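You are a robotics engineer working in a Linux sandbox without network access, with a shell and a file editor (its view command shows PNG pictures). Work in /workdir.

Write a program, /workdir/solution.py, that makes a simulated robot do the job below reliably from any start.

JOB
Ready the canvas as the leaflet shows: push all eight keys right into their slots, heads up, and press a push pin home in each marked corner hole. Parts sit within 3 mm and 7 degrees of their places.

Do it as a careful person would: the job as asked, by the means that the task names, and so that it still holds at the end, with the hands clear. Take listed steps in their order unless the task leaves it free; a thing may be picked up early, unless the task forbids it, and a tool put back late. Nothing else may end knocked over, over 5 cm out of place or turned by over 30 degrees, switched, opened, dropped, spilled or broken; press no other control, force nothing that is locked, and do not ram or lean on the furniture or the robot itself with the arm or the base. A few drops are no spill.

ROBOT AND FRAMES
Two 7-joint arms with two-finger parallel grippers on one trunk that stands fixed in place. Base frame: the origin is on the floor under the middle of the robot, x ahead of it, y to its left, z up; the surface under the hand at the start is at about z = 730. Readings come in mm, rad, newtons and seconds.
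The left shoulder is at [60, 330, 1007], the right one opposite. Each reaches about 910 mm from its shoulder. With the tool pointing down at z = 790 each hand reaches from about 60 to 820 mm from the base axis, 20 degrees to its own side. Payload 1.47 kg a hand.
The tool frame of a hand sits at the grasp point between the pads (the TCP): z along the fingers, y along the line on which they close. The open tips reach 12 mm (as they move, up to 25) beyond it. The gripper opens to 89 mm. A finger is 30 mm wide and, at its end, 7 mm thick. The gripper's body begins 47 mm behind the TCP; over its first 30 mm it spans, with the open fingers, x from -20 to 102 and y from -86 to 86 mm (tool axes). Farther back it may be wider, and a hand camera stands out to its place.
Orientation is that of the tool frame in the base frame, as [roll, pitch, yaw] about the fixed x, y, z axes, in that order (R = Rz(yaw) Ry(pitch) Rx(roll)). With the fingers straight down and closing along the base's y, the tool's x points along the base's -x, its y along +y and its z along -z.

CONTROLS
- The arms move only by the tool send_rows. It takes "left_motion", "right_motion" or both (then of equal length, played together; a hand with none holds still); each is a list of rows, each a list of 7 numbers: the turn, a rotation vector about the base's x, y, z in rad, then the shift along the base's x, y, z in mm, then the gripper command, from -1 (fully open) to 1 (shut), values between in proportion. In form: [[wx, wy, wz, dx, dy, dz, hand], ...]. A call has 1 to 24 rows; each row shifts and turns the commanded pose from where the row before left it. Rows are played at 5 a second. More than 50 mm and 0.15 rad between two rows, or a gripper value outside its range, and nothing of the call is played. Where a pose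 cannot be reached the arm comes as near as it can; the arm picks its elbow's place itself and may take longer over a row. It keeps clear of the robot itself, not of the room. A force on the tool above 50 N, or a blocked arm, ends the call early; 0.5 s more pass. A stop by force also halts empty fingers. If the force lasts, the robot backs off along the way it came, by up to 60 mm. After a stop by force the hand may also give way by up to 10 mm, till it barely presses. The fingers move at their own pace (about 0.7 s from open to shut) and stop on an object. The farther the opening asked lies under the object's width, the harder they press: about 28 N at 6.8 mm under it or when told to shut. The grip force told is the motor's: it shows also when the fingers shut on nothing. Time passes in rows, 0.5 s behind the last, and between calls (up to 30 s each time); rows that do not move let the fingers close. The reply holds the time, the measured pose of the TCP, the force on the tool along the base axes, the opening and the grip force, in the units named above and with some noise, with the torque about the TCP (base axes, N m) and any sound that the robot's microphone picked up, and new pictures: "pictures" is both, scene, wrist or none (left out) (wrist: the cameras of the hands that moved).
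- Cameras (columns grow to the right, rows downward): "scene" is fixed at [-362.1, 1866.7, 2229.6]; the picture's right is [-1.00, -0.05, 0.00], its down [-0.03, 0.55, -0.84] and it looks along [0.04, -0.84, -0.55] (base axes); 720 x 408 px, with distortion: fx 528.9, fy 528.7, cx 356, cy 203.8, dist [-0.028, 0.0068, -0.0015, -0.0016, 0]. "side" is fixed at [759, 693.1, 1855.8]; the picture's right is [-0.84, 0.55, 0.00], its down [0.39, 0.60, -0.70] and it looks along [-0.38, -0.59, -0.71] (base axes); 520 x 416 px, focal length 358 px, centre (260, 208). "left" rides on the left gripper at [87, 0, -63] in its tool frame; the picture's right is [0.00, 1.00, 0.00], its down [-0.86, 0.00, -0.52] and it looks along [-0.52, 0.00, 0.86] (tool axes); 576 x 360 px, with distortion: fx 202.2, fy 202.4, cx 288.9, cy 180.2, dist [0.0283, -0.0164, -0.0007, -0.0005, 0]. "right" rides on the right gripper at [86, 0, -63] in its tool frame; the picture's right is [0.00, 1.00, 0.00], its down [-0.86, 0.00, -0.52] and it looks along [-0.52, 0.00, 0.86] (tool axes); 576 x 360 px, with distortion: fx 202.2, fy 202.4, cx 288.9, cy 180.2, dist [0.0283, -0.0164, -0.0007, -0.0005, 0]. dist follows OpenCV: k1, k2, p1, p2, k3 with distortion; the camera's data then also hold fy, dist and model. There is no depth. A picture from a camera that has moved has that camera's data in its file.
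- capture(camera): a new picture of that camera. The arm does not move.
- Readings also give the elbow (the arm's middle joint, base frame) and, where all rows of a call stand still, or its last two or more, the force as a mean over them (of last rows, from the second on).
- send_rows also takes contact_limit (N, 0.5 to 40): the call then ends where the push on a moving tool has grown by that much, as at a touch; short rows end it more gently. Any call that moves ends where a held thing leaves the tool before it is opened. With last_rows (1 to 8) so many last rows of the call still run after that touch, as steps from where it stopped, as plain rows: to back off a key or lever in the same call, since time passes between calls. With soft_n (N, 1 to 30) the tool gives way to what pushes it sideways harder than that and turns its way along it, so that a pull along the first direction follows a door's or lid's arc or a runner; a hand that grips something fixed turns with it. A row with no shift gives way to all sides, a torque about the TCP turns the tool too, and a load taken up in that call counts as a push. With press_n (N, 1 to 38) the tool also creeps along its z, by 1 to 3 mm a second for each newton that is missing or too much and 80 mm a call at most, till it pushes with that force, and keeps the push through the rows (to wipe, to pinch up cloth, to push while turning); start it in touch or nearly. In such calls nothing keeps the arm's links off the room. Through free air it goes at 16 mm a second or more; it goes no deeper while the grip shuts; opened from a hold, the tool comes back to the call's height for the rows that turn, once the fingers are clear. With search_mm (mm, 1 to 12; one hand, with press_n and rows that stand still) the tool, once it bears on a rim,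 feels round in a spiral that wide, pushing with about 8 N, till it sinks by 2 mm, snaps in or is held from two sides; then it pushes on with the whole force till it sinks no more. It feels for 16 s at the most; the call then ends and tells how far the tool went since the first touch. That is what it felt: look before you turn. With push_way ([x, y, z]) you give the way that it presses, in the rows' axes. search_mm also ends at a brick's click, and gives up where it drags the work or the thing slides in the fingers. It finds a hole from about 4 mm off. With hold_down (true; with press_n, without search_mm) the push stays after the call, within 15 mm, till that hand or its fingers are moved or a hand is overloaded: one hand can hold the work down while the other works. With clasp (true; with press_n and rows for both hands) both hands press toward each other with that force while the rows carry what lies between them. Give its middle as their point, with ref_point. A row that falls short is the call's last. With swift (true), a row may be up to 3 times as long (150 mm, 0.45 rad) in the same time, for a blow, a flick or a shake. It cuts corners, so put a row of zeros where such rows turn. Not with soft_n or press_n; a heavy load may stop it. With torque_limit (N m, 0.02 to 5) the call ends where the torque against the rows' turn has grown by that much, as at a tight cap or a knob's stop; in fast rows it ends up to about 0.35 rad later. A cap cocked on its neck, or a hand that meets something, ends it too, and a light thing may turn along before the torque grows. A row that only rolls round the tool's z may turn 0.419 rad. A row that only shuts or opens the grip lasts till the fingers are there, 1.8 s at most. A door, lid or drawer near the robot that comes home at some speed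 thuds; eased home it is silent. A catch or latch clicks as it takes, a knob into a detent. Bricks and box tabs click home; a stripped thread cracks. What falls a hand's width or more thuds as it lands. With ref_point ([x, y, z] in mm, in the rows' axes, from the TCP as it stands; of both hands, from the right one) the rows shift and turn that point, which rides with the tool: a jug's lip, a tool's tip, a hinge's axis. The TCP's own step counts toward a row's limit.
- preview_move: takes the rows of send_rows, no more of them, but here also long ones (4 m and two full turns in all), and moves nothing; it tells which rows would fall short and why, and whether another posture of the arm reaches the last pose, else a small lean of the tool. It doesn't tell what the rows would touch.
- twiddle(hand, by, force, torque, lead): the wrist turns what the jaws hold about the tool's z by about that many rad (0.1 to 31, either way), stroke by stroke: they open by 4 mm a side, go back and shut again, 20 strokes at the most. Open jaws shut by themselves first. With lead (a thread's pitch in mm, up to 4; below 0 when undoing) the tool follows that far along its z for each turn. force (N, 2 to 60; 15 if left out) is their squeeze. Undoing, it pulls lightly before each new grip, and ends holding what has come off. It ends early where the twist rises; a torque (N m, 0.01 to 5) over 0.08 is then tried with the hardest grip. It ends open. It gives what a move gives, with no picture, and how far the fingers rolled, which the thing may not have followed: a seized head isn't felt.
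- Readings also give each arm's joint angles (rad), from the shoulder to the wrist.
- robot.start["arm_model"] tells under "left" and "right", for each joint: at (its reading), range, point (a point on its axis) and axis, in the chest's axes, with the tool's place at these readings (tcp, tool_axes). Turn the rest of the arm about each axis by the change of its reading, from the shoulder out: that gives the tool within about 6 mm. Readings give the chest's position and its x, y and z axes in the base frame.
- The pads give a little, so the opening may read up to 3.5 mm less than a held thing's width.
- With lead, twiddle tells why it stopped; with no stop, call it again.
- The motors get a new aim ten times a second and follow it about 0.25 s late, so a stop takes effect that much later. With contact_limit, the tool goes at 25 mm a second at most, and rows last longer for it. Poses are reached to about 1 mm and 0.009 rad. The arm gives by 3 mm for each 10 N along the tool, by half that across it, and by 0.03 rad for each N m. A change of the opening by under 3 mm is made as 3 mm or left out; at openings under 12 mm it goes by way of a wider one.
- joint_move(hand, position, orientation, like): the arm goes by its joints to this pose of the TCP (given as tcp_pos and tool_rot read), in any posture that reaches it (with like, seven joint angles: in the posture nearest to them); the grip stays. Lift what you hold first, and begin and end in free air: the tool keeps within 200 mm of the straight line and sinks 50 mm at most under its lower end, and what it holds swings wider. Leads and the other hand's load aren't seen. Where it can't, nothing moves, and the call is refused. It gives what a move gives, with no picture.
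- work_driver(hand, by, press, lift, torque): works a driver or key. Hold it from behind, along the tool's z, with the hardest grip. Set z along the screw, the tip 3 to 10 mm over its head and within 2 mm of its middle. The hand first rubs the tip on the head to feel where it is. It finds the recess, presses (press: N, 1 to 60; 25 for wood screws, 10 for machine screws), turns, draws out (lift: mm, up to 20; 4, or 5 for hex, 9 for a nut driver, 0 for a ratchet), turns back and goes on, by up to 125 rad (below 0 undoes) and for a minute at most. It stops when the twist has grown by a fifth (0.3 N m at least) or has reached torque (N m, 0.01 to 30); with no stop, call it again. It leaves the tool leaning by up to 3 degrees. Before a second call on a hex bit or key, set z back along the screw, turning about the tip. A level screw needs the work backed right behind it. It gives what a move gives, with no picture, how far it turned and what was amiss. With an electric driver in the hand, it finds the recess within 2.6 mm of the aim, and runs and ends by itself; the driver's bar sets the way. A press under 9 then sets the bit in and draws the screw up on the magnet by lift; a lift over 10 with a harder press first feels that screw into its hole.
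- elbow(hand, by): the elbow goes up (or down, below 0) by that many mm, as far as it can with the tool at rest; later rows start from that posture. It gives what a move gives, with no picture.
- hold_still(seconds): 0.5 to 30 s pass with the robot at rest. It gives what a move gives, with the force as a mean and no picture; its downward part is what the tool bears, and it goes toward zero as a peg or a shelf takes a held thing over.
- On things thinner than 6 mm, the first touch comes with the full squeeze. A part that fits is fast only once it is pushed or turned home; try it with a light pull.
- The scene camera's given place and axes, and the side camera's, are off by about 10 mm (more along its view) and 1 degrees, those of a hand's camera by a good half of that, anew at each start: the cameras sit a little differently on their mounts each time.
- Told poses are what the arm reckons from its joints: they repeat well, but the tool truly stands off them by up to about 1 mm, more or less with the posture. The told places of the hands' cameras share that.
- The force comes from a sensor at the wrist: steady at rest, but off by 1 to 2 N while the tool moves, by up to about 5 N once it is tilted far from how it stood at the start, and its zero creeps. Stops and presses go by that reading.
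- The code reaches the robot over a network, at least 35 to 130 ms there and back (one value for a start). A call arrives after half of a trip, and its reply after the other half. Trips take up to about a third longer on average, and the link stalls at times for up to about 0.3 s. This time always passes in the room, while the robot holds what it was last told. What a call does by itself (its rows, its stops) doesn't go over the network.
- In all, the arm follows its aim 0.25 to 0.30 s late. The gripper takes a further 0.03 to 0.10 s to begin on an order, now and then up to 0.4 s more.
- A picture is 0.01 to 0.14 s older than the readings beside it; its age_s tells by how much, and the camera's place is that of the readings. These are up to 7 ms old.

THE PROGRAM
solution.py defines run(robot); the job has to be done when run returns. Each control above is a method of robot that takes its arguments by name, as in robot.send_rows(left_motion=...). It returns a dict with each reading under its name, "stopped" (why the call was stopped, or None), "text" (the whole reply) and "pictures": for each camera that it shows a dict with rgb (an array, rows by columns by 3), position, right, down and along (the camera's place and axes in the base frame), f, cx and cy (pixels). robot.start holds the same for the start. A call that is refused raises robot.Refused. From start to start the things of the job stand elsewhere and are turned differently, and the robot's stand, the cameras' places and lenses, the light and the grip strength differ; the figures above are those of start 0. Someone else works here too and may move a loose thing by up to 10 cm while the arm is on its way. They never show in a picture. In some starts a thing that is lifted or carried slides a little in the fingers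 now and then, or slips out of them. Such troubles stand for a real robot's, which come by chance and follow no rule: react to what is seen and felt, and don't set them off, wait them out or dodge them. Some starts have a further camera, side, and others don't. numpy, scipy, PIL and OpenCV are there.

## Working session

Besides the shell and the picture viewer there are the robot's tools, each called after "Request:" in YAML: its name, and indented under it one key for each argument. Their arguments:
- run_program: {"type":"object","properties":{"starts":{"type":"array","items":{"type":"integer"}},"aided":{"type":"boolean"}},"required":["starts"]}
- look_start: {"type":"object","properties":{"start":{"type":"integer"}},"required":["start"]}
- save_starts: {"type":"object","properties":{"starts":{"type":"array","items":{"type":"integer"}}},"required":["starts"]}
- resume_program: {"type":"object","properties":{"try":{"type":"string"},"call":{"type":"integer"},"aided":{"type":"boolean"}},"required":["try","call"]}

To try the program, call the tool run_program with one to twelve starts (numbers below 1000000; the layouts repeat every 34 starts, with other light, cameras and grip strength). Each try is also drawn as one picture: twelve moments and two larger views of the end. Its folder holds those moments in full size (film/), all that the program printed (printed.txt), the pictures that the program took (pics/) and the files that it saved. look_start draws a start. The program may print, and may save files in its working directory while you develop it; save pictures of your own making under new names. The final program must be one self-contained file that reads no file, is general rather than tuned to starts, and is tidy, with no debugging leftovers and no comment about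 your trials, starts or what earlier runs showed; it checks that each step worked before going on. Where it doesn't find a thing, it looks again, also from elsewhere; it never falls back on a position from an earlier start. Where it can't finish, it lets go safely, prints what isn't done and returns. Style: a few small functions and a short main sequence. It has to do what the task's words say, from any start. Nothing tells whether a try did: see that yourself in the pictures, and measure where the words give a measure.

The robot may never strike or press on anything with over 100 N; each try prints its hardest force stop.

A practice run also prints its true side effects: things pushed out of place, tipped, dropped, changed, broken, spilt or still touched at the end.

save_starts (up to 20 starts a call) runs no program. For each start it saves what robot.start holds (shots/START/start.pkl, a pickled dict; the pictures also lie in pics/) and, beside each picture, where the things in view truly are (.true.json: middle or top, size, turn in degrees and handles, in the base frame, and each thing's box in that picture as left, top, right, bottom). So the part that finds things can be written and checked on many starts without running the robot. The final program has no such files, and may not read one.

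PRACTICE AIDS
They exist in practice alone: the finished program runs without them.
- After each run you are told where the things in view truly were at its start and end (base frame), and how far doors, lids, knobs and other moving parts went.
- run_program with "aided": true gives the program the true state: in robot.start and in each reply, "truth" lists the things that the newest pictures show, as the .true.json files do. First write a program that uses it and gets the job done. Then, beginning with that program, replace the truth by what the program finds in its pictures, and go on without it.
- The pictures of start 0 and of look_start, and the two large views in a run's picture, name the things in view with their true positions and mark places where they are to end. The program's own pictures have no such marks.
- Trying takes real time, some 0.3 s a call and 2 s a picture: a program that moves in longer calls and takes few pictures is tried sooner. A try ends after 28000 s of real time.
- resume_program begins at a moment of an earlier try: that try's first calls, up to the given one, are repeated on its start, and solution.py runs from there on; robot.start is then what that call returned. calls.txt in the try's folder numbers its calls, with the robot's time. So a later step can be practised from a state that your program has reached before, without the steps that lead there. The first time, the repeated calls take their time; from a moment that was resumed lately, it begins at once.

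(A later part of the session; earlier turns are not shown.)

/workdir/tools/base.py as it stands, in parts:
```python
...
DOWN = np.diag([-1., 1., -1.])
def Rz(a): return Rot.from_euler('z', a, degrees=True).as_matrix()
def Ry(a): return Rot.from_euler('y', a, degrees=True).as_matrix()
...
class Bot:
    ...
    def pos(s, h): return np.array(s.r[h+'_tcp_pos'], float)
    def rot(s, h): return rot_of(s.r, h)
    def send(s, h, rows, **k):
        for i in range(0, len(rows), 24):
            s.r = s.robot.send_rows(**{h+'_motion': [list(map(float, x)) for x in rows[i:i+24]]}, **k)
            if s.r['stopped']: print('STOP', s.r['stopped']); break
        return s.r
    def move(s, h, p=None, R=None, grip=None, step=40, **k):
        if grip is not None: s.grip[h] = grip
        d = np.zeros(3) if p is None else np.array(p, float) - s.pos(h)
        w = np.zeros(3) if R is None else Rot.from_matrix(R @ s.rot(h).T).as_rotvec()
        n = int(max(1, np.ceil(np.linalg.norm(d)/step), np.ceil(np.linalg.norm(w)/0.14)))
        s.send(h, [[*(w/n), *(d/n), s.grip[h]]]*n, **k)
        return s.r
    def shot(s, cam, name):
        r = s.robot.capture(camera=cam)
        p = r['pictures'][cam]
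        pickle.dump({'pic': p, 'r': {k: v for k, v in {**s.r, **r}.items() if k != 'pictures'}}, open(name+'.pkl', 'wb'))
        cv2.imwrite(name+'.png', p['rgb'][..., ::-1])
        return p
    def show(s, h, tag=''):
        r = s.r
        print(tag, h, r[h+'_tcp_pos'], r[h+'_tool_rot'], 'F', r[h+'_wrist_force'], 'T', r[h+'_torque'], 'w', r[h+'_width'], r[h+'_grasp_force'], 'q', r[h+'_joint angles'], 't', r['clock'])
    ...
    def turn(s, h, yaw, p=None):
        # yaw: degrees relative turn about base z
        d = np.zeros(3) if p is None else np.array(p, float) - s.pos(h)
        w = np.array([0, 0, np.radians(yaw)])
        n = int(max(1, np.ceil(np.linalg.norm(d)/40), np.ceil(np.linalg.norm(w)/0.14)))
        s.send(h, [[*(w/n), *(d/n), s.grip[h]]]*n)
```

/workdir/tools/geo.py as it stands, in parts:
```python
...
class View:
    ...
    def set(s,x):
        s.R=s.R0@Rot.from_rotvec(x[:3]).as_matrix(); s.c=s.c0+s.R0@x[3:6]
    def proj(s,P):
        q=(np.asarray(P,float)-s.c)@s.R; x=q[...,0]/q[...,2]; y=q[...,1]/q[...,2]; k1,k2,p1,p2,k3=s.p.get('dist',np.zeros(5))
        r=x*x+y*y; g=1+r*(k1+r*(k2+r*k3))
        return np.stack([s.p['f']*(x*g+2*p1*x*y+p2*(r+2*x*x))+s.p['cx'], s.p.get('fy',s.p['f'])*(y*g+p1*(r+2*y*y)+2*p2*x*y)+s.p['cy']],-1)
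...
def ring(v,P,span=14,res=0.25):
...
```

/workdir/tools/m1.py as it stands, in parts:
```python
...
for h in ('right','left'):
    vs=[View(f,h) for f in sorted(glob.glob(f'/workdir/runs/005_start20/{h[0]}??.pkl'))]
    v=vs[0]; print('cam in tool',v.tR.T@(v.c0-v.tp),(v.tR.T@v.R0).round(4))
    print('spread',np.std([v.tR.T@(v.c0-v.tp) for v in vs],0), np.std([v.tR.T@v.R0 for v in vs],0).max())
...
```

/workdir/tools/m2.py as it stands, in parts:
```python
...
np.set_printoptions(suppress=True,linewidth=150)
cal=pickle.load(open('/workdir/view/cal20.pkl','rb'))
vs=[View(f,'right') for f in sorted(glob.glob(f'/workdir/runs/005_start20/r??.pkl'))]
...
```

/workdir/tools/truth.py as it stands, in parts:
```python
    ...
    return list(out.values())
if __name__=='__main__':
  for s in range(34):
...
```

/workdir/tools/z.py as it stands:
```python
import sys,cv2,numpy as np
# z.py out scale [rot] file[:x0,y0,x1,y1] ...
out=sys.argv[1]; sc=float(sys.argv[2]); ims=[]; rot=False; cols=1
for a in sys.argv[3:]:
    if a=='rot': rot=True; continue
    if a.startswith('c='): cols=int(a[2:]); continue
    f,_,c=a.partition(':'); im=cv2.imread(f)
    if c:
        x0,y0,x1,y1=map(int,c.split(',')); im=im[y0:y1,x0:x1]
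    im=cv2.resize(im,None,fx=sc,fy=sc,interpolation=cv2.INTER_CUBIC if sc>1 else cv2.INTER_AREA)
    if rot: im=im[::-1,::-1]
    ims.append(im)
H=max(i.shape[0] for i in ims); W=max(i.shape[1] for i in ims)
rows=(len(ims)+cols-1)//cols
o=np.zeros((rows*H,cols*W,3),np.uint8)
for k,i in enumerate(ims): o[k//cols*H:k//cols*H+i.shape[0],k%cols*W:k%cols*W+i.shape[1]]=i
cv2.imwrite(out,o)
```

View /workdir/view/a.png

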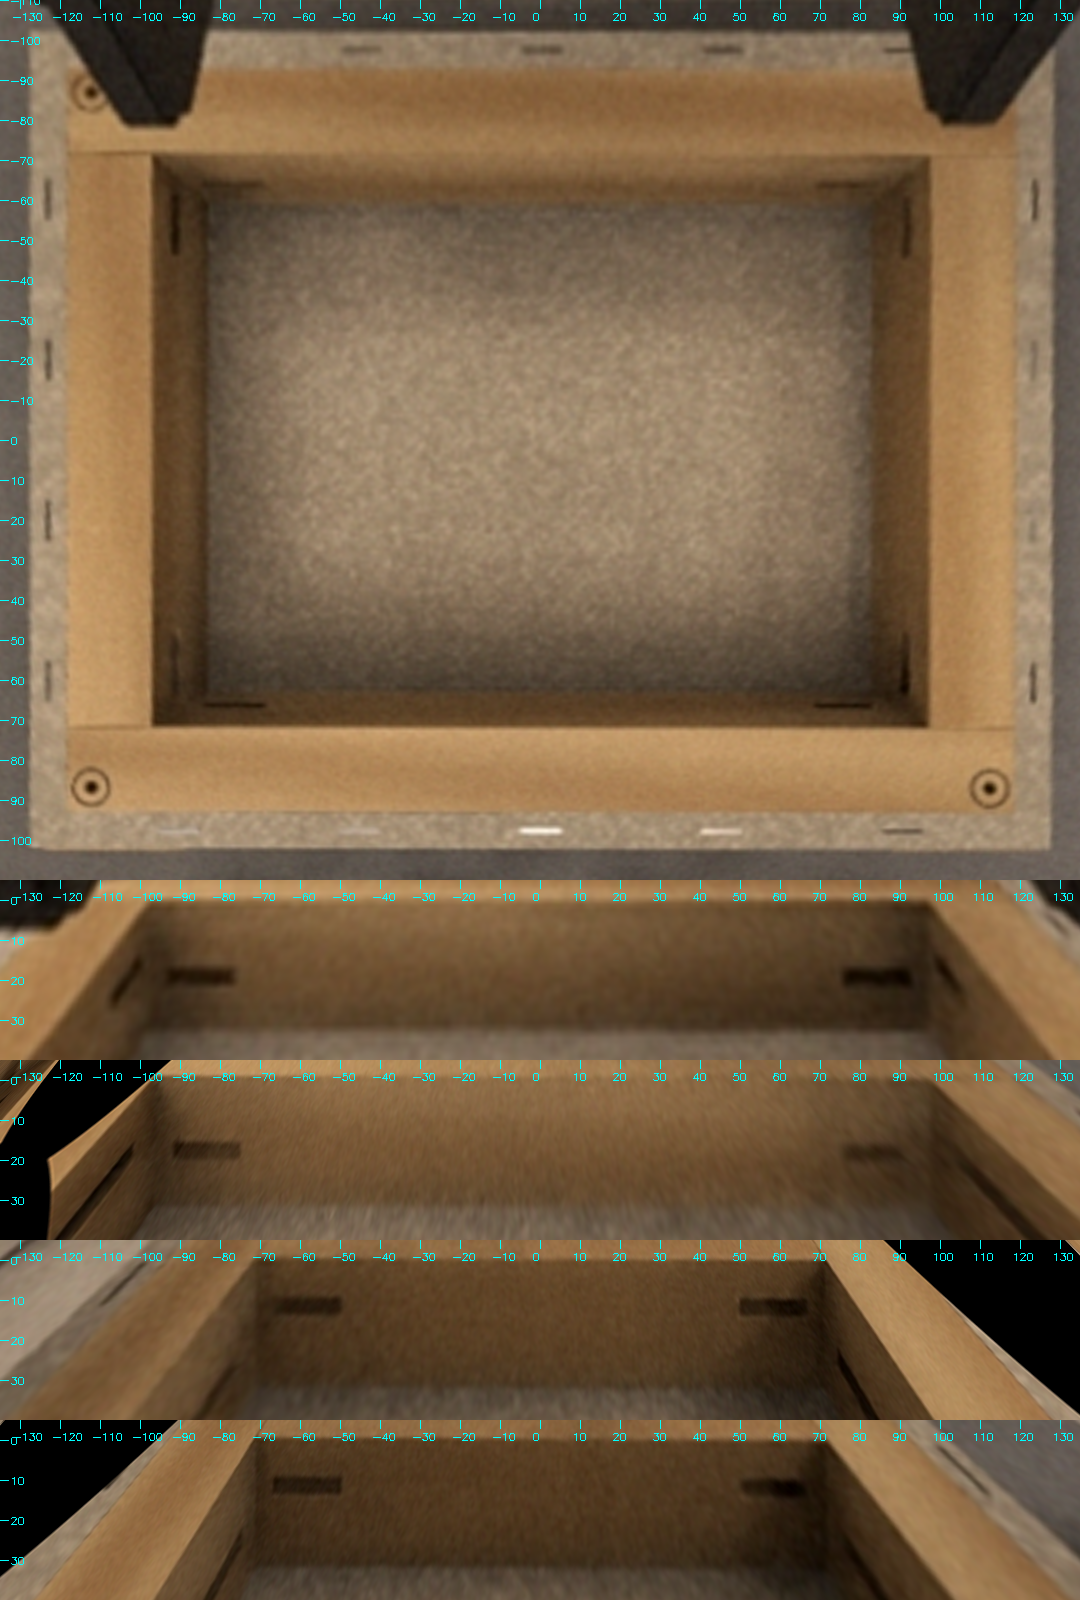

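```bash
cd /workdir; cat > tools/m3.py <<'E'
from geo import *
np.set_printoptions(suppress=True,linewidth=170,precision=3)
cal=pickle.load(open('/workdir/view/cal20.pkl','rb'))
names=['ix','iy','fx','fy','fz','floor','hx','hy','s1z','s1y','s2z','s2x','sw','sh','ox','oy']
g0=np.array([71.5,97,92.5,118,0,-32,86.5,112,-18.5,84.3,-11.3,58.5,8.5,2,101.5,127.])
def model(g):
    ix,iy,fx,fy,fz,fl,hx,hy,s1z,s1y,s2z,s2x,sw,sh,ox,oy=g; L=[]
    def line(a,b,n,side,kind,face):
        for t in (np.arange(n)+.5)/n: L.append((np.array(a)*(1-t)+np.array(b)*t,np.subtract(b,a)/np.linalg.norm(np.subtract(b,a)),side,kind,face))
    for s in (1,-1):
        line([s*ix,-90,0],[s*ix,90,0],24,[s,0,0],0,[0,0,1]); line([-65,s*iy,0],[65,s*iy,0],18,[0,s,0],0,[0,0,1])
        line([s*fx,-100,fz],[s*fx,100,fz],24,[-s,0,0],1,[0,0,1]); line([-75,s*fy,fz],[75,s*fy,fz],18,[0,-s,0],1,[0,0,1])
        line([s*ix,-80,fl],[s*ix,80,fl],20,[0,0,1],2,[-s,0,0]); line([-55,s*iy,fl],[55,s*iy,fl],14,[0,0,1],2,[0,-s,0])
        for t in (1,-1):
            for u in (1,-1):
                line([s*ix,t*s1y-7,s1z+u*sh],[s*ix,t*s1y+7,s1z+u*sh],5,[0,0,u],3,[-s,0,0])
                line([s*ix,t*s1y+u*sw,s1z-1],[s*ix,t*s1y+u*sw,s1z+1],2,[0,u,0],3,[-s,0,0])
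                line([s*s2x-7,t*iy,s2z+u*sh],[s*s2x+7,t*iy,s2z+u*sh],5,[0,0,u],3,[0,-t,0])
                line([s*s2x+u*sw,t*iy,s2z-1],[s*s2x+u*sw,t*iy,s2z+1],2,[u,0,0],3,[0,-t,0])
    return [np.array([l[k] for l in L],float) for k in range(5)], np.array([[a*hx,b*hy,0] for a in (1,-1) for b in (1,-1)])
C=np.array([480,20,777.])
def measure(v,g,span):
    (P,T,S,K,F),H=model(g); P=P+C
    q=v.proj(P); t=v.proj(P+T)-q; t/=np.linalg.norm(t,axis=1)[:,None]; n=np.c_[-t[:,1],t[:,0]]
    n*=np.sign(((v.proj(P+S)-q)*n).sum(1))[:,None]
    d=v.c-P; cosf=(d*F).sum(1)/np.linalg.norm(d,axis=1)
    top=P+d*((777-P[:,2])/d[:,2])[:,None]-C
    ok=(cosf>np.where(K==3,.45,.2))&((K<2)|((abs(top[:,0])<72)&(abs(top[:,1])<97.5)))&(q[:,0]>6)&(q[:,0]<570)&(q[:,1]>6)&(q[:,1]<354)&(((P-v.c)@v.R)[:,2]>.5*np.linalg.norm(d,axis=1))
    s=np.arange(-span-1,span+1.01,.25)
    G=q[:,None,None]+s[None,:,None,None]*n[:,None,None]+np.arange(-1,1.1,1)[None,None,:,None]*t[:,None,None]
    im=np.stack([map_coordinates(v.rgb[...,c].astype(float),[G[...,1],G[...,0]],order=3,mode='nearest').mean(2) for c in range(3)],-1)
    ok&=im.sum(2).min(1)>0
    fing=(im[...,0]-im[...,2]).min(1)<6
    lum=im.mean(2); sat=(im[...,0]-im[...,2])/(lum.mean(1,keepdims=True))*100
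    sig=np.where(((K==1))[:,None],sat,np.where((K==2)[:,None],(im[...,0]-im[...,2])/lum*100,lum))
    gr=gaussian_filter(sig,(0,1.5),order=(0,1))*4
    j=gr[:,4:-4].argmax(1)+4; i=np.arange(len(j)); a,b,c=gr[i,j-1],gr[i,j],gr[i,j+1]
    off=s[j]+.25*.5*(a-c)/(a+c-2*b-1e-9)
    ok&=(b>3)&(j>4)&(j<len(s)-5)&~fing
    rings=[(k,r[0]) for k in range(4) if (r:=ring(v,H[k]+C,9)) is not None]
    return np.where(ok)[0],(q+off[:,None]*n)[ok],n[ok],rings
if __name__=='__main__':
  for h in ('right','left'):
    vs=[View(f,h) for f in sorted(glob.glob(f'/workdir/runs/005_start20/{h[0]}??.pkl'))]
    x,H=cal[h]
    X=np.tile(x,(len(vs),1)); g=g0.copy(); I=np.zeros(5); p0=dict(vs[0].p)
    for v in vs: v.set(x); 
    if h=='left':
        for k,v in enumerate(vs): X[k,3:]+=v.R0.T@(C-H.mean(0))
    def setall(z):
        for k,v in enumerate(vs):
            v.set(z[21+6*k:27+6*k]); I=z[16:21]; v.p['f']=p0['f']+I[0]; v.p['fy']=p0['fy']+I[0]; v.p['cx']=p0['cx']+I[1]; v.p['cy']=p0['cy']+I[2]; v.p['dist']=p0['dist']+np.r_[I[3],I[4],0,0,0]*.01
    z=np.r_[g,I,X.ravel()]
    for free in (0,1):
      for it,span in enumerate((3,1.5,1.5) if not free else (1.5,)):
        setall(z); M=[measure(v,z[:16],span) for v in vs]
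        from functools import lru_cache
        mm=lru_cache(4)(lambda g:model(np.array(g)))
        def res(z,split=False):
            setall(z); (P,T,S,K,F),H=mm(tuple(z[:16])); o=[]
            for v,(i,q,n,rings) in zip(vs,M):
                o.append(((v.proj(P[i]+C)-q)*n).sum(1)); o+= [(v.proj(H[k]+C)-r)*2 for k,r in rings]
            X=z[21:].reshape(-1,6); X=X-X.mean(0)
            return np.concatenate(o+[(z[:16]-g0)*np.r_[[.05]*6,50,50,[.05]*8],z[16:21]*(.01 if free else 100),(X[:,:3]*20).ravel(),(X[:,3:]*.1).ravel()])
        s=least_squares(res,z,loss='soft_l1',f_scale=.2,x_scale='jac',max_nfev=15); z=s.x
      e=res(z); print(h,'free',free,'med',np.median(abs(e)),'rms',e.std(),dict(zip(names,z[:16].round(2).tolist())),'intr',z[16:21])
      X=z[21:].reshape(-1,6); print('mean',np.degrees(X[:,:3].mean(0)),X[:,3:].mean(0),'std',np.degrees(X[:,:3].std(0)),X[:,3:].std(0))
      print('cam in tool',vs[0].tR.T@(vs[0].c0+vs[0].R0@X[:,3:].mean(0)-vs[0].tp))
      if not free:
        for k,v in enumerate(vs):
            # implied error of tcp in world
            m=X.mean(0); Rm=v.R0@Rot.from_rotvec(m[:3]).as_matrix(); cm=v.c0+v.R0@m[3:]
            dR=v.R@Rm.T; print(k,len(M[k][0]),'drot',np.degrees(Rot.from_matrix(dR).as_rotvec()),'dtcp',dR@(v.tp-cm)+v.c-v.tp,'age',v.p['age_s'])
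E
time python3 tools/m3.py
```

```text
right free 0 med 0.13687456834776265 rms 0.28307327150148626 {'ix': 71.47, 'iy': 96.98, 'fx': 92.38, 'fy': 117.93, 'fz': 0.23, 'floor': -32.11, 'hx': 86.5, 'hy': 112.0, 's1z': -18.77, 's1y': 84.09, 's2z': -11.97, 's2x': 58.38, 'sw': 8.49, 'sh': 2.07, 'ox': 101.5, 'oy': 127.0} intr [ 0.    -0.001 -0.    -0.001 -0.002]
mean [ 0.021 -0.366 -0.09 ] [ 3.32  -3.026  5.053] std [0.102 0.143 0.074] [0.459 0.363 0.418]
cam in tool [ 86.289   3.323 -56.811]
0 230 drot [ 0.052  0.086 -0.026] dtcp [0.018 0.052 0.394] age 0.11
1 230 drot [-0.064  0.181  0.039] dtcp [-0.034  0.207 -0.226] age 0.111
2 257 drot [ 0.019 -0.023 -0.085] dtcp [-0.066 -0.652 -0.258] age 0.096
3 230 drot [0.068 0.145 0.03 ] dtcp [-0.821  0.15  -0.434] age 0.114
4 187 drot [0.013 0.188 0.018] dtcp [-0.589  0.133  0.067] age 0.099
5 208 drot [ 0.075  0.161 -0.026] dtcp [ 0.043 -0.991 -0.668] age 0.106
6 241 drot [0.077 0.083 0.101] dtcp [-0.346  0.31   0.132] age 0.124
7 247 drot [-0.048 -0.065 -0.047] dtcp [ 0.163 -0.521  0.125] age 0.109
8 228 drot [-0.021  0.135 -0.015] dtcp [-0.236 -0.18  -0.067] age 0.1
9 199 drot [ 0.137  0.221 -0.09 ] dtcp [ 0.16  -0.348  0.32 ] age 0.098
10 234 drot [ 0.051  0.207 -0.131] dtcp [-0.204 -0.839  0.034] age 0.116
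11 229 drot [-0.015  0.099 -0.006] dtcp [-0.381 -0.193  0.064] age 0.1
12 257 drot [-0.044  0.039  0.18 ] dtcp [-0.427  0.517  0.67 ] age 0.118
13 224 drot [ 0.024  0.121 -0.024] dtcp [ 0.145 -0.334  0.014] age 0.092
14 194 drot [-0.002 -0.061 -0.092] dtcp [ 0.402 -0.511  0.655] age 0.111
15 212 drot [-0.037  0.278  0.259] dtcp [-0.097  0.28  -0.56 ] age 0.095
16 245 drot [ 0.015  0.147 -0.047] dtcp [-0.067 -0.53  -0.128] age 0.12
17 245 drot [0.089 0.24  0.06 ] dtcp [-0.06  -0.402  0.202] age 0.121
right free 1 med 0.13310294143133083 rms 0.2779057761603998 {'ix': 71.43, 'iy': 96.93, 'fx': 92.35, 'fy': 117.88, 'fz': 0.23, 'floor': -31.99, 'hx': 86.5, 'hy': 112.0, 's1z': -18.67, 's1y': 83.99, 's2z': -11.91, 's2x': 58.34, 'sw': 8.49, 'sh': 2.06, 'ox': 101.5, 'oy': 127.0} intr [-0.43  -0.426 -0.767 -0.292  0.077]
mean [ 0.124 -0.413 -0.081] [ 3.131 -3.377  5.766] std [0.097 0.124 0.072] [0.409 0.411 0.426]
cam in tool [ 86.222   3.134 -56.019]
left free 0 med 0.1316549659465153 rms 0.2586853571538351 {'ix': 71.36, 'iy': 96.9, 'fx': 92.33, 'fy': 117.8, 'fz': 0.44, 'floor': -31.24, 'hx': 86.5, 'hy': 112.0, 's1z': -18.6, 's1y': 86.21, 's2z': -11.82, 's2x': 60.73, 'sw': 10.68, 'sh': 2.11, 'ox': 101.5, 'oy': 127.0} intr [ 0. -0. -0. -0. -0.]
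mean [0.085 0.137 0.405] [ 2.148 -0.603 -3.569] std [0.202 0.188 0.133] [1.096 0.948 0.803]
cam in tool [ 88.658   2.154 -65.447]
0 236 drot [ 0.348  0.148 -0.007] dtcp [-1.49  -0.087  0.206] age 0.092
1 247 drot [ 0.277 -0.004  0.071] dtcp [-1.483 -0.382 -0.291] age 0.093
2 230 drot [ 0.214  0.02  -0.026] dtcp [-2.17  -0.691  0.543] age 0.101
3 208 drot [ 0.208  0.254 -0.039] dtcp [-0.792 -0.106  0.536] age 0.118
4 248 drot [0.194 0.107 0.027] dtcp [-0.896 -0.171  0.275] age 0.12
5 227 drot [ 0.357  0.026 -0.05 ] dtcp [-1.449 -1.038  0.201] age 0.114
6 220 drot [0.29  0.107 0.046] dtcp [-1.193  0.032 -0.125] age 0.121
7 245 drot [ 0.167  0.039 -0.025] dtcp [-1.842 -0.428  0.301] age 0.106
8 231 drot [ 0.253  0.039 -0.019] dtcp [-1.553 -0.012 -0.027] age 0.113
9 204 drot [0.347 0.226 0.082] dtcp [-1.385 -0.28  -0.927] age 0.097
10 248 drot [ 0.312  0.036 -0.013] dtcp [-1.97  -0.605 -0.489] age 0.105
left free 1 med 0.12561602445632425 rms 0.2540462132381501 {'ix': 71.3, 'iy': 96.81, 'fx': 92.29, 'fy': 117.76, 'fz': 0.43, 'floor': -31.17, 'hx': 86.5, 'hy': 112.0, 's1z': -18.5, 's1y': 86.04, 's2z': -11.74, 's2x': 60.64, 'sw': 10.67, 'sh': 2.11, 'ox': 101.5, 'oy': 127.0} intr [ 0.259 -0.367 -0.194 -0.821  0.398]
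mean [0.042 0.068 0.403] [ 2.094 -0.973 -3.261] std [0.207 0.19  0.133] [1.088 0.981 0.786]
cam in tool [ 88.816   2.1   -64.993]
real	0m16.255s
user	0m23.746s
sys	0m0.184s
```

```bash
cd /workdir; cat >> tools/base.py <<'E'
    def fine(s, h, p, R, n=2):
        for i in range(n):
            s.move(h, p, R)
            print('   err', (s.pos(h)-p).round(2), np.degrees(Rot.from_matrix(s.rot(h)@R.T).as_rotvec()).round(2))
    def width(s, h, w):
        s.grip[h] = 1-2*w/89; s.send(h, [[0]*6+[s.grip[h]]])
    def slide(s, h, d, n, **k):
        s.send(h, [[0,0,0,*(np.array(d,float)/n), s.grip[h]]]*n, **k); return s.r
def extra(r):
    return [l for l in r['text'].split('\n') if not l.startswith(('left_','right_','chest','clock','truth'))]
E
cat tools/base.py > solution.py; cat >> solution.py <<'E'
def run(robot):
    np.set_printoptions(suppress=True)
    b = Bot(robot); h='right'
    b.r=robot.joint_move(hand='left',position=[480,330,1000],orientation=[np.pi,0,np.pi-.5],like=[0,.2,0,1.8,0,1.2,-2.6]); b.show('left'); print(extra(b.r))
    b.r=robot.joint_move(hand='right',position=[480,-200,950],orientation=[np.pi,0,np.pi],like=[.3,.2,0,1.8,0,1.2,-2.8]); b.show('right'); print(extra(b.r))
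    b.width(h,0); b.show(h,'closed')
    b.move(h,[575,-260,800],DOWN); b.shot(h,'closed')
    b.fine(h,[575,-260,772],DOWN,3)
    b.slide(h,[0,0,-12],24,contact_limit=2); b.show(h,'touch'); print(extra(b.r))
    b.r=robot.hold_still(seconds=.5); b.show(h,'still')
    b.slide(h,[0,0,-1],2); b.show(h,'+1')
    b.slide(h,[0,0,-1],2); b.show(h,'+2')
    b.slide(h,[0,0,30],2)
    # left camera looks at right fingers
    b.width(h,24)
    b.move(h,[461,-193,830])
    a=93; ax=Rz(a)@[1,0,0]; head=np.array([461,-193,741])-28*ax
    R=Rz(a-90)@DOWN   # tool y along key, tool x (camera) to the key's left
    p=head+R[:,0]*7+[0,0,30]
    b.move(h,p+[0,0,45],R); b.shot(h,'k_above')
    b.move(h,p+[0,0,15],R); b.fine(h,p,R); b.shot(h,'k_at')
    b.width(h,0); b.show(h,'gripped'); b.shot(h,'k_grip')
    b.slide(h,[0,0,60],3); b.shot(h,'k_up')
    b.move(h,[480,-40,900],R); b.shot(h,'k_up2'); b.show(h)
    # show to left camera from the front
    RL=Rz(-90)@Ry(-50)@DOWN
    b.move('left',[480,260,950],RL)
    b.move('left',[480,75,915],RL); b.show('left'); b.shot('left','k_front')
    b.turn(h,-90); b.shot('left','k_side'); b.show(h)
    b.move('left',[480,330,1000],DOWN)
    # slot: far-left lower (dir +x, wall at +y, camera to -y) needs key's right; take far-right lower (dir +x, wall -y, camera +y = key's left)
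    R=Rz(-90)@DOWN
    slot=np.array([480+71.5,20-84,777-18.75])
    def tcp(depth): return slot+[depth-61,0,0]+R[:,0]*7+[0,0,30-1.75]
    b.move(h,tcp(-4)+[0,0,30],R); b.shot(h,'s_above')
    b.fine(h,tcp(-4),R); b.shot(h,'s_at')
    for i in range(12):
        b.slide(h,[3,0,0],3); b.show(h,f'in{i}'); print(extra(b.r))
        if i in (2,6): b.shot(h,f's_in{i}')
        if abs(b.r[h+'_wrist_force'][0])>25: break
    b.shot(h,'s_end')
    b.slide(h,[-2,0,0],1)
    b.width(h,20); b.slide(h,[0,0,50],3); b.shot(h,'s_out')
    print([t for t in b.r['truth'] if t['name']!='push pin'])
E
```

```text
(no output)
```

Request:
run_program:
  starts: [20]
  aided: true

```text
start 20: the program ran to its end; ended at 57 s after 57 calls; force stops 0; side effects: none; picture: runs/006_start20/film.png
truly, at the start (base frame, mm): canvas key middle [351.0, 233.0, 748.0], turned -94.0 degrees; canvas key middle [351.0, -193.0, 748.0], turned 93.0 degrees; canvas key middle [409.0, 251.0, 748.0], turned 98.0 degrees; canvas key middle [404.0, -193.0, 748.0], turned 88.0 degrees; canvas key middle [461.0, 233.0, 748.0], turned -94.0 degrees; canvas key middle [461.0, -193.0, 748.0], turned 93.0 degrees; canvas key middle [514.0, 233.0, 748.0], turned -85.0 degrees; canvas key middle [520.0, -196.0, 748.0], turned 34.0 degrees; push pin middle [325.0, 105.0, 764.0], turned -90.0 degrees; push pin middle [325.0, 50.0, 764.0], turned -90.0 degrees; push pin middle [325.0, -10.0, 764.0], turned -90.0 degrees; push pin middle [274.0, -148.0, 743.0], turned 170.0 degrees; deep canvas middle [480.0, 20.0, 759.0], turned -90.0 degrees; canvas parts board middle [450.0, 20.0, 743.0], turned -90.0 degrees; canvas leaflet middle [763.0, -41.0, 863.0], turned -85.0 degrees
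truly, at the end (base frame, mm): canvas key middle [351.0, 233.0, 748.0], turned -94.0 degrees; canvas key middle [351.0, -193.0, 748.0], turned 93.0 degrees; canvas key middle [409.0, 251.0, 748.0], turned 98.0 degrees; canvas key middle [405.0, -193.0, 748.0], turned 88.0 degrees; canvas key middle [461.0, 233.0, 748.0], turned -94.0 degrees; canvas key middle [539.0, -64.0, 763.0], turned 0.0 degrees; canvas key middle [514.0, 233.0, 748.0], turned -85.0 degrees; canvas key middle [520.0, -196.0, 748.0], turned 34.0 degrees; push pin middle [325.0, 105.0, 764.0], turned -90.0 degrees; push pin middle [325.0, 50.0, 764.0], turned -90.0 degrees; push pin middle [325.0, -10.0, 764.0], turned -90.0 degrees; push pin middle [274.0, -148.0, 743.0], turned 173.0 degrees; deep canvas middle [481.0, 20.0, 759.0], turned -90.0 degrees; canvas parts board middle [450.0, 20.0, 743.0], turned -90.0 degrees; canvas leaflet middle [763.0, -41.0, 863.0], turned -85.0 degrees
 0.689, -1.014] t 49.1
["right joints allow a turn about the tool's z of: [4.712, -2.618]", 'head pan, tilt: [-0.056, 1.038]']
in9 right [511.0, -56.7, 785.9] [-3.135, 0.0, 1.571] F [-8.2, -1.1, 2.9] T [0.02, -0.02, -0.09] w 8.1 27.8 q [0.506, 0.452, 0.038, 2.0, -0.021, 0.696, -1.014] t 50.3
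["right joints allow a turn about the tool's z of: [4.712, -2.618]", 'head pan, tilt: [-0.056, 1.038]']
in10 right [511.4, -56.4, 785.8] [-3.129, 0.006, 1.569] F [-13.0, -1.8, 4.0] T [0.0, 0.11, -0.17] w 8.1 27.5 q [0.508, 0.457, 0.038, 1.99, -0.023, 0.709, -1.011] t 51.5
["right joints allow a turn about the tool's z of: [4.712, -2.618]", 'head pan, tilt: [-0.056, 1.038]']
in11 right [511.7, -56.0, 785.5] [-3.124, 0.007, 1.569] F [-19.1, -3.2, 6.7] T [0.0, 0.16, -0.24] w 8.1 27.7 q [0.506, 0.463, 0.038, 1.979, -0.021, 0.719, -1.011] t 52.8
["right joints allow a turn about the tool's z of: [4.712, -2.618]", 'head pan, tilt: [-0.056, 1.038]']
[{'name': 'canvas key', 'centre': [351.0, 233.0, 748.0], 'size': [66.0, 16.0, 15.0], 'yaw': -94.0, 'tilt': 0, 'foot_top_z': [741.0, 755.0]}, {'name': 'canvas key', 'centre': [351.0, -193.0, 748.0], 'size': [66.0, 16.0, 15.0], 'yaw': 93.0, 'tilt': 0, 'foot_top_z': [741.0, 755.0]}, {'name': 'canvas key', 'centre': [409.0, 251.0, 748.0], 'size': [66.0, 16.0, 15.0], 'yaw': 98.0, 'tilt': 0, 'foot_top_z': [741.0, 755.0]}, {'name': 'canvas key', 'centre': [405.0, -193.0, 748.0], 'size': [66.0, 16.0, 15.0], 'yaw': 88.0, 'tilt': 0, 'foot_top_z': [741.0, 755.0]}, {'name': 'canvas key', 'centre': [461.0, 233.0, 748.0], 'size': [66.0, 16.0, 15.0], 'yaw': -94.0, 'tilt': 0, 'foot_top_z': [741.0, 755.0]}, {'name': 'canvas key', 'centre': [539.0, -64.0, 763.0], 'size': [66.0, 16.0, 15.0], 'yaw': 0.0, 'tilt': 1, 'foot_top_z': [755.0, 771.0]}, {'name': 'canvas key', 'centre': [514.0, 233.0, 748.0], 'size': [66.0, 16.0, 15.0], 'yaw': -85.0, 'tilt': 0, 'foot_top_z': [741.0, 755.0]}, {'name': 'canvas key', 'centre': [520.0, -196.0, 748.0], 'size': [66.0, 16.0, 15.0], 'yaw': 34.0, 'tilt': 0, 'foot_top_z': [741.0, 755.0]}, {'name': 'deep canvas', 'centre':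 [481.0, 20.0, 759.0], 'size': [254.0, 203.0, 36.0], 'yaw': -90.0, 'tilt': 0, 'foot_top_z': [741.0, 777.0]}, {'name': 'canvas parts board', 'centre': [450.0, 20.0, 743.0], 'size': [660.0, 330.0, 27.0], 'yaw': -90.0, 'tilt': 0, 'foot_top_z': [730.0, 757.0]}, {'name': 'canvas leaflet', 'centre': [763.0, -41.0, 863.0], 'size': [420.0, 193.0, 265.0], 'yaw': -85.0, 'tilt': 0, 'foot_top_z': [730.0, 995.0]}]
```

```bash
cd /workdir/runs/006_start20; grep -v "^\[\"right joints allow[^']*'s z of: [^']*'head pan[^']*'\]$" printed.txt | cut -c1-260 | head -60; python3 ../../tools/z.py ../../view/a.png 1.1 rot c=3 closed.png k_above.png k_at.png k_grip.png k_up2.png k_front.png k_side.png s_above.png s_at.png s_in2.png s_end.png s_out.png
```

```text
 left [480.1, 329.4, 999.8] [-3.138, -0.004, 2.644] F [0.4, -0.1, 0.3] T [0.02, 0.06, 0.0] w 88.8 0.1 q [1.67, -1.016, -1.154, 2.061, -0.888, 1.627, -2.909] t 2.0
['head pan, tilt: [-0.056, 1.038]']
 right [480.3, -200.6, 949.9] [3.14, -0.002, 3.141] F [0.0, -0.1, -0.2] T [0.02, -0.01, 0.01] w 88.8 0.0 q [0.719, -0.087, -0.41, 2.18, -0.038, 1.042, -2.813] t 3.1
['head pan, tilt: [-0.056, 1.038]']
closed right [480.0, -200.0, 949.9] [3.14, 0.002, -3.142] F [0.1, -0.1, 0.3] T [0.02, 0.01, 0.0] w 0.0 22.9 q [0.719, -0.087, -0.41, 2.182, -0.038, 1.038, -2.81] t 4.5
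   err [-0.5 -1.1  0.5] [ 0.03 -0.11 -0.02]
   err [ 0.2  0.6 -0.4] [ 0.03 -0.11 -0.02]
   err [-0.1 -0.6 -0.3] [ 0.02  0.4  -0.02]
STOP stopped in row 13 (right hand): the force on the tool changed by as much as was asked; the commanded pose now lies on the row's line, as far along as the tool got
touch right [574.4, -260.3, 766.2] [3.14, -0.007, -3.142] F [-0.2, -0.1, 0.3] T [0.02, -0.03, 0.01] w 0.0 21.8 q [0.133, 0.473, 0.002, 2.037, 0.002, 0.639, -3.009] t 11.9
["right joints allow a turn about the tool's z of: [6.283, -0.698]", 'head pan, tilt: [-0.056, 1.038]', "stopped in row 13 (right hand): the force on the tool changed by as much as was asked; the commanded pose now lies on the row's line, as far along as the t
still right [574.4, -260.3, 766.2] [-3.142, -0.007, -3.142] F [-0.2, -0.2, 0.4] T [0.02, -0.03, 0.01] w 0.0 22.4 q [0.133, 0.473, 0.002, 2.037, 0.002, 0.639, -3.009] t 13.0
+1 right [574.4, -260.3, 766.2] [-3.142, -0.007, -3.142] F [-0.8, -0.4, 2.5] T [0.03, -0.03, 0.0] w 0.0 21.9 q [0.133, 0.473, 0.002, 2.037, 0.002, 0.639, -3.009] t 14.0
+2 right [574.4, -260.3, 766.1] [3.142, -0.005, -3.142] F [-2.0, -0.5, 4.6] T [0.03, -0.05, 0.01] w 0.0 22.0 q [0.133, 0.473, 0.002, 2.039, 0.002, 0.637, -3.009] t 15.0
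   err [-0.28  0.43 -0.5 ] [0.32 0.02 0.01]
   err [-0.18 -0.17 -0.1 ] [-0.21 -0.01  0.13]
gripped right [455.7, -221.5, 770.9] [-3.138, 0.0, -3.089] F [-0.2, -0.4, 0.6] T [0.07, -0.05, 0.0] w 8.1 28.0 q [0.204, 0.19, 0.061, 2.468, -0.033, 0.485, -2.902] t 23.6
 right [480.0, -39.4, 900.4] [-3.142, 0.0, -3.087] F [-0.1, 0.1, 0.4] T [-0.01, -0.02, 0.01] w 8.1 27.7 q [0.384, 0.209, 0.234, 1.986, -0.059, 0.951, -2.548] t 26.8
 left [478.8, 288.3, 978.9] [-3.004, 0.372, 2.232] F [0.8, -0.5, -0.7] T [0.03, 0.09, -0.04] w 88.8 0.0 q [2.044, -2.026, -0.78, 2.196, -1.391, 2.079, -3.058] t 29.3
 right [480.3, -39.5, 901.1] [-3.141, 0.002, 1.621] F [-0.3, 0.0, 0.3] T [0.01, -0.04, 0.01] w 8.1 28.2 q [0.503, 0.206, 0.108, 1.984, -0.03, 0.955, -0.995] t 32.4
   err [0.7 0.3 0.3] [ 0.23  0.03 -0.1 ]
   err [-1.3 -0.4 -0.3] [0.23 0.03 0.01]
in0 right [488.9, -57.3, 786.2] [-3.141, -0.004, 1.571] F [-0.2, -0.2, 0.2] T [0.04, -0.03, 0.0] w 8.1 27.6 q [0.527, 0.396, 0.04, 2.089, -0.021, 0.654, -0.991] t 39.1
in1 right [491.1, -57.4, 786.2] [-3.141, -0.004, 1.571] F [-0.4, -0.1, -0.2] T [0.01, -0.06, 0.0] w 8.1 27.7 q [0.525, 0.401, 0.04, 2.08, -0.021, 0.658, -0.993] t 40.4
in2 right [494.6, -57.6, 786.1] [-3.141, -0.004, 1.571] F [-0.2, 0.2, 0.1] T [-0.02, -0.04, 0.01] w 8.1 28.1 q [0.522, 0.408, 0.038, 2.07, -0.021, 0.661, -0.997] t 41.6
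in3 right [497.4, -57.0, 786.0] [-3.141, -0.004, 1.571] F [-0.6, 0.0, 0.0] T [0.01, -0.09, 0.0] w 8.1 27.9 q [0.52, 0.417, 0.038, 2.058, -0.021, 0.667, -1.0] t 42.9
in4 right [501.0, -56.7, 786.0] [-3.141, -0.004, 1.571] F [-0.4, 0.1, 0.2] T [-0.02, -0.07, 0.01] w 8.1 28.1 q [0.517, 0.424, 0.038, 2.046, -0.021, 0.672, -1.004] t 44.1
in5 right [503.3, -57.2, 785.9] [-3.141, -0.004, 1.571] F [-0.6, 0.0, 0.2] T [0.0, -0.09, 0.01] w 8.1 28.5 q [0.515, 0.429, 0.038, 2.039, -0.021, 0.674, -1.005] t 45.3
in6 right [506.2, -57.4, 786.1] [-3.139, -0.004, 1.571] F [-0.5, -0.5, -0.8] T [0.06, 0.0, -0.01] w 8.1 28.2 q [0.511, 0.436, 0.038, 2.025, -0.019, 0.681, -1.011] t 46.5
in7 right [510.1, -57.1, 786.1] [-3.141, -0.004, 1.571] F [-0.4, 0.0, -0.3] T [0.01, -0.06, -0.01] w 8.1 27.7 q [0.508, 0.443, 0.037, 2.012, -0.021, 0.684, -1.012] t 47.9
in8 right [510.8, -56.9, 786.0] [-3.138, -0.002, 1.571] F [-3.9, -0.2, 1.1] T [0.02, -0.05, -0.02] w 8.1 27.4 q [0.508, 0.449, 0.038, 2.005, -0.021, 0.689, -1.014] t 49.1
in9 right [511.0, -56.7, 785.9] [-3.135, 0.0, 1.571] F [-8.2, -1.1, 2.9] T [0.02, -0.02, -0.09] w 8.1 27.8 q [0.506, 0.452, 0.038, 2.0, -0.021, 0.696, -1.014] t 50.3
in10 right [511.4, -56.4, 785.8] [-3.129, 0.006, 1.569] F [-13.0, -1.8, 4.0] T [0.0, 0.11, -0.17] w 8.1 27.5 q [0.508, 0.457, 0.038, 1.99, -0.023, 0.709, -1.011] t 51.5
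in11 right [511.7, -56.0, 785.5] [-3.124, 0.007, 1.569] F [-19.1, -3.2, 6.7] T [0.0, 0.16, -0.24] w 8.1 27.7 q [0.506, 0.463, 0.038, 1.979, -0.021, 0.719, -1.011] t 52.8
[{'name': 'canvas key', 'centre': [351.0, 233.0, 748.0], 'size': [66.0, 16.0, 15.0], 'yaw': -94.0, 'tilt': 0, 'foot_top_z': [741.0, 755.0]}, {'name': 'canvas key', 'centre': [351.0, -193.0, 748.0], 'size': [66.0, 16.0, 15.0], 'yaw': 93.0, 'tilt': 0, 'foot_top_
```

View /workdir/view/a.png

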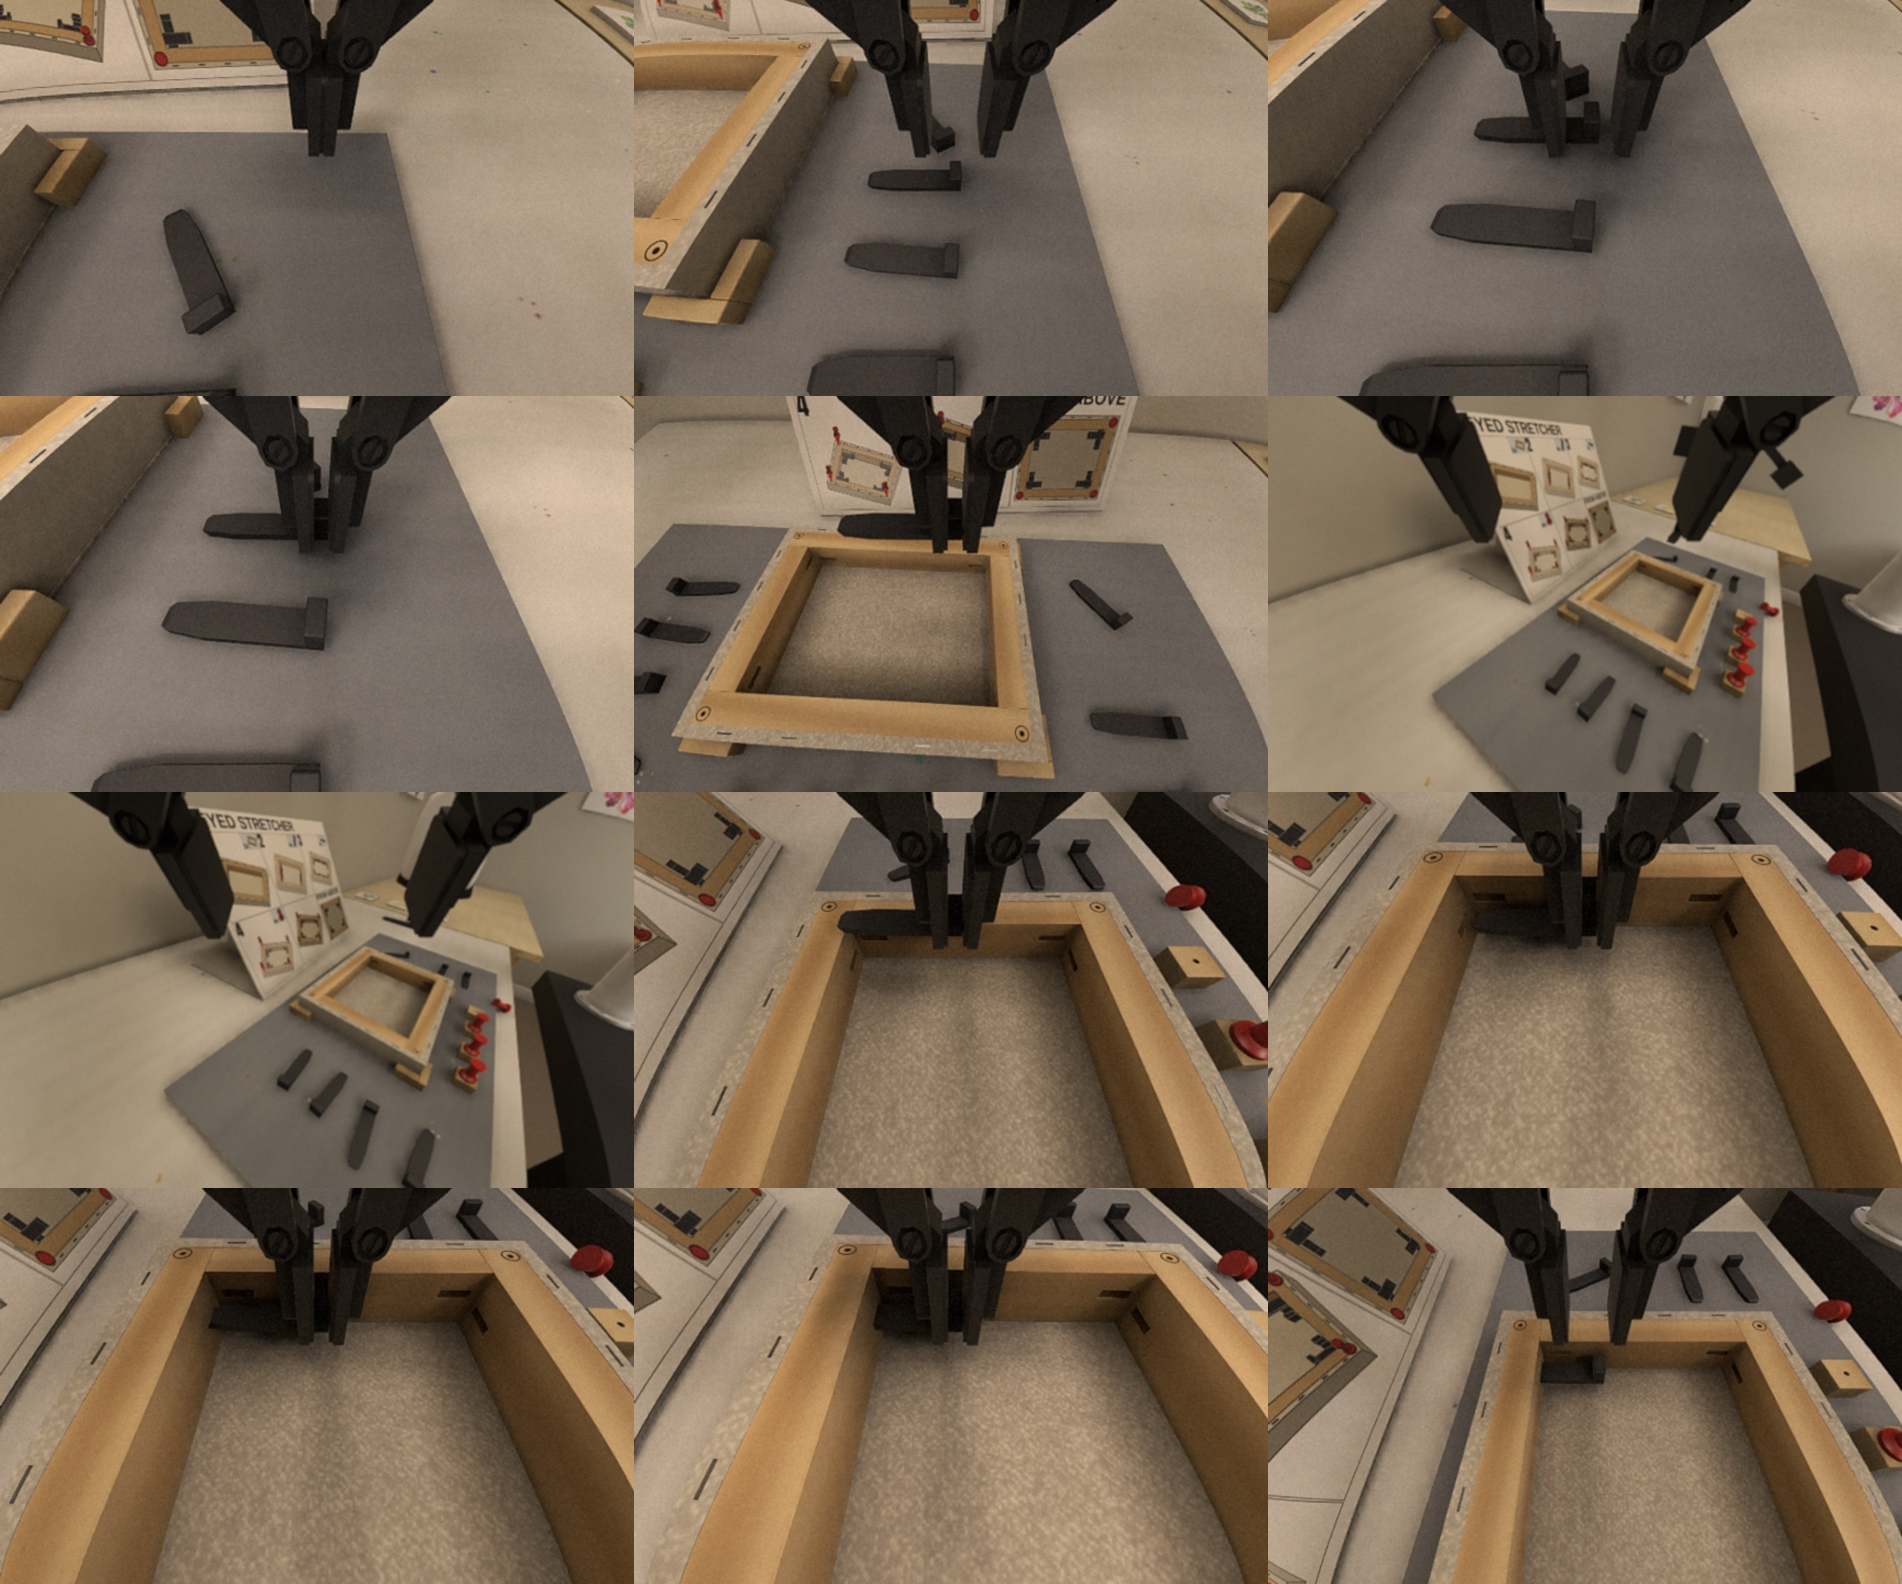

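```bash
cd /workdir; python3 tools/z.py view/a.png 5 rot c=2 runs/006_start20/k_grip.png:270,100,450,290 runs/006_start20/k_up2.png:240,170,420,360 runs/004_start0/v5.png:140,120,320,290 runs/004_start0/v4.png:150,60,400,260
python3 - <<'E'
import cv2,numpy as np
a=cv2.imread('/workdir/runs/004_start0/leaf0.png'); a=cv2.resize(a[::-1,::-1],None,fx=1.5,fy=1.5,interpolation=cv2.INTER_CUBIC)
src=np.float32([[470.5,357],[590,371.5],[584.5,466],[464.5,445]]); dst=np.float32([[-112,-86.5],[112,-86.5],[112,86.5],[-112,86.5]])*3+[400,320]
w=cv2.warpPerspective(a,cv2.getPerspectiveTransform(src,np.float32(dst)),(800,640),flags=cv2.INTER_CUBIC)
for s in (-1,1):
    for d in (0,46):
        cv2.line(w,(int(400+s*3*(97-d)),0),(int(400+s*3*(97-d)),640),(0,255,0),1); cv2.line(w,(0,int(320+s*3*(71.5-d))),(800,int(320+s*3*(71.5-d))),(0,255,0),1)
cv2.imwrite('/workdir/view/b.png',w)
E
```

```text
(no output)
```

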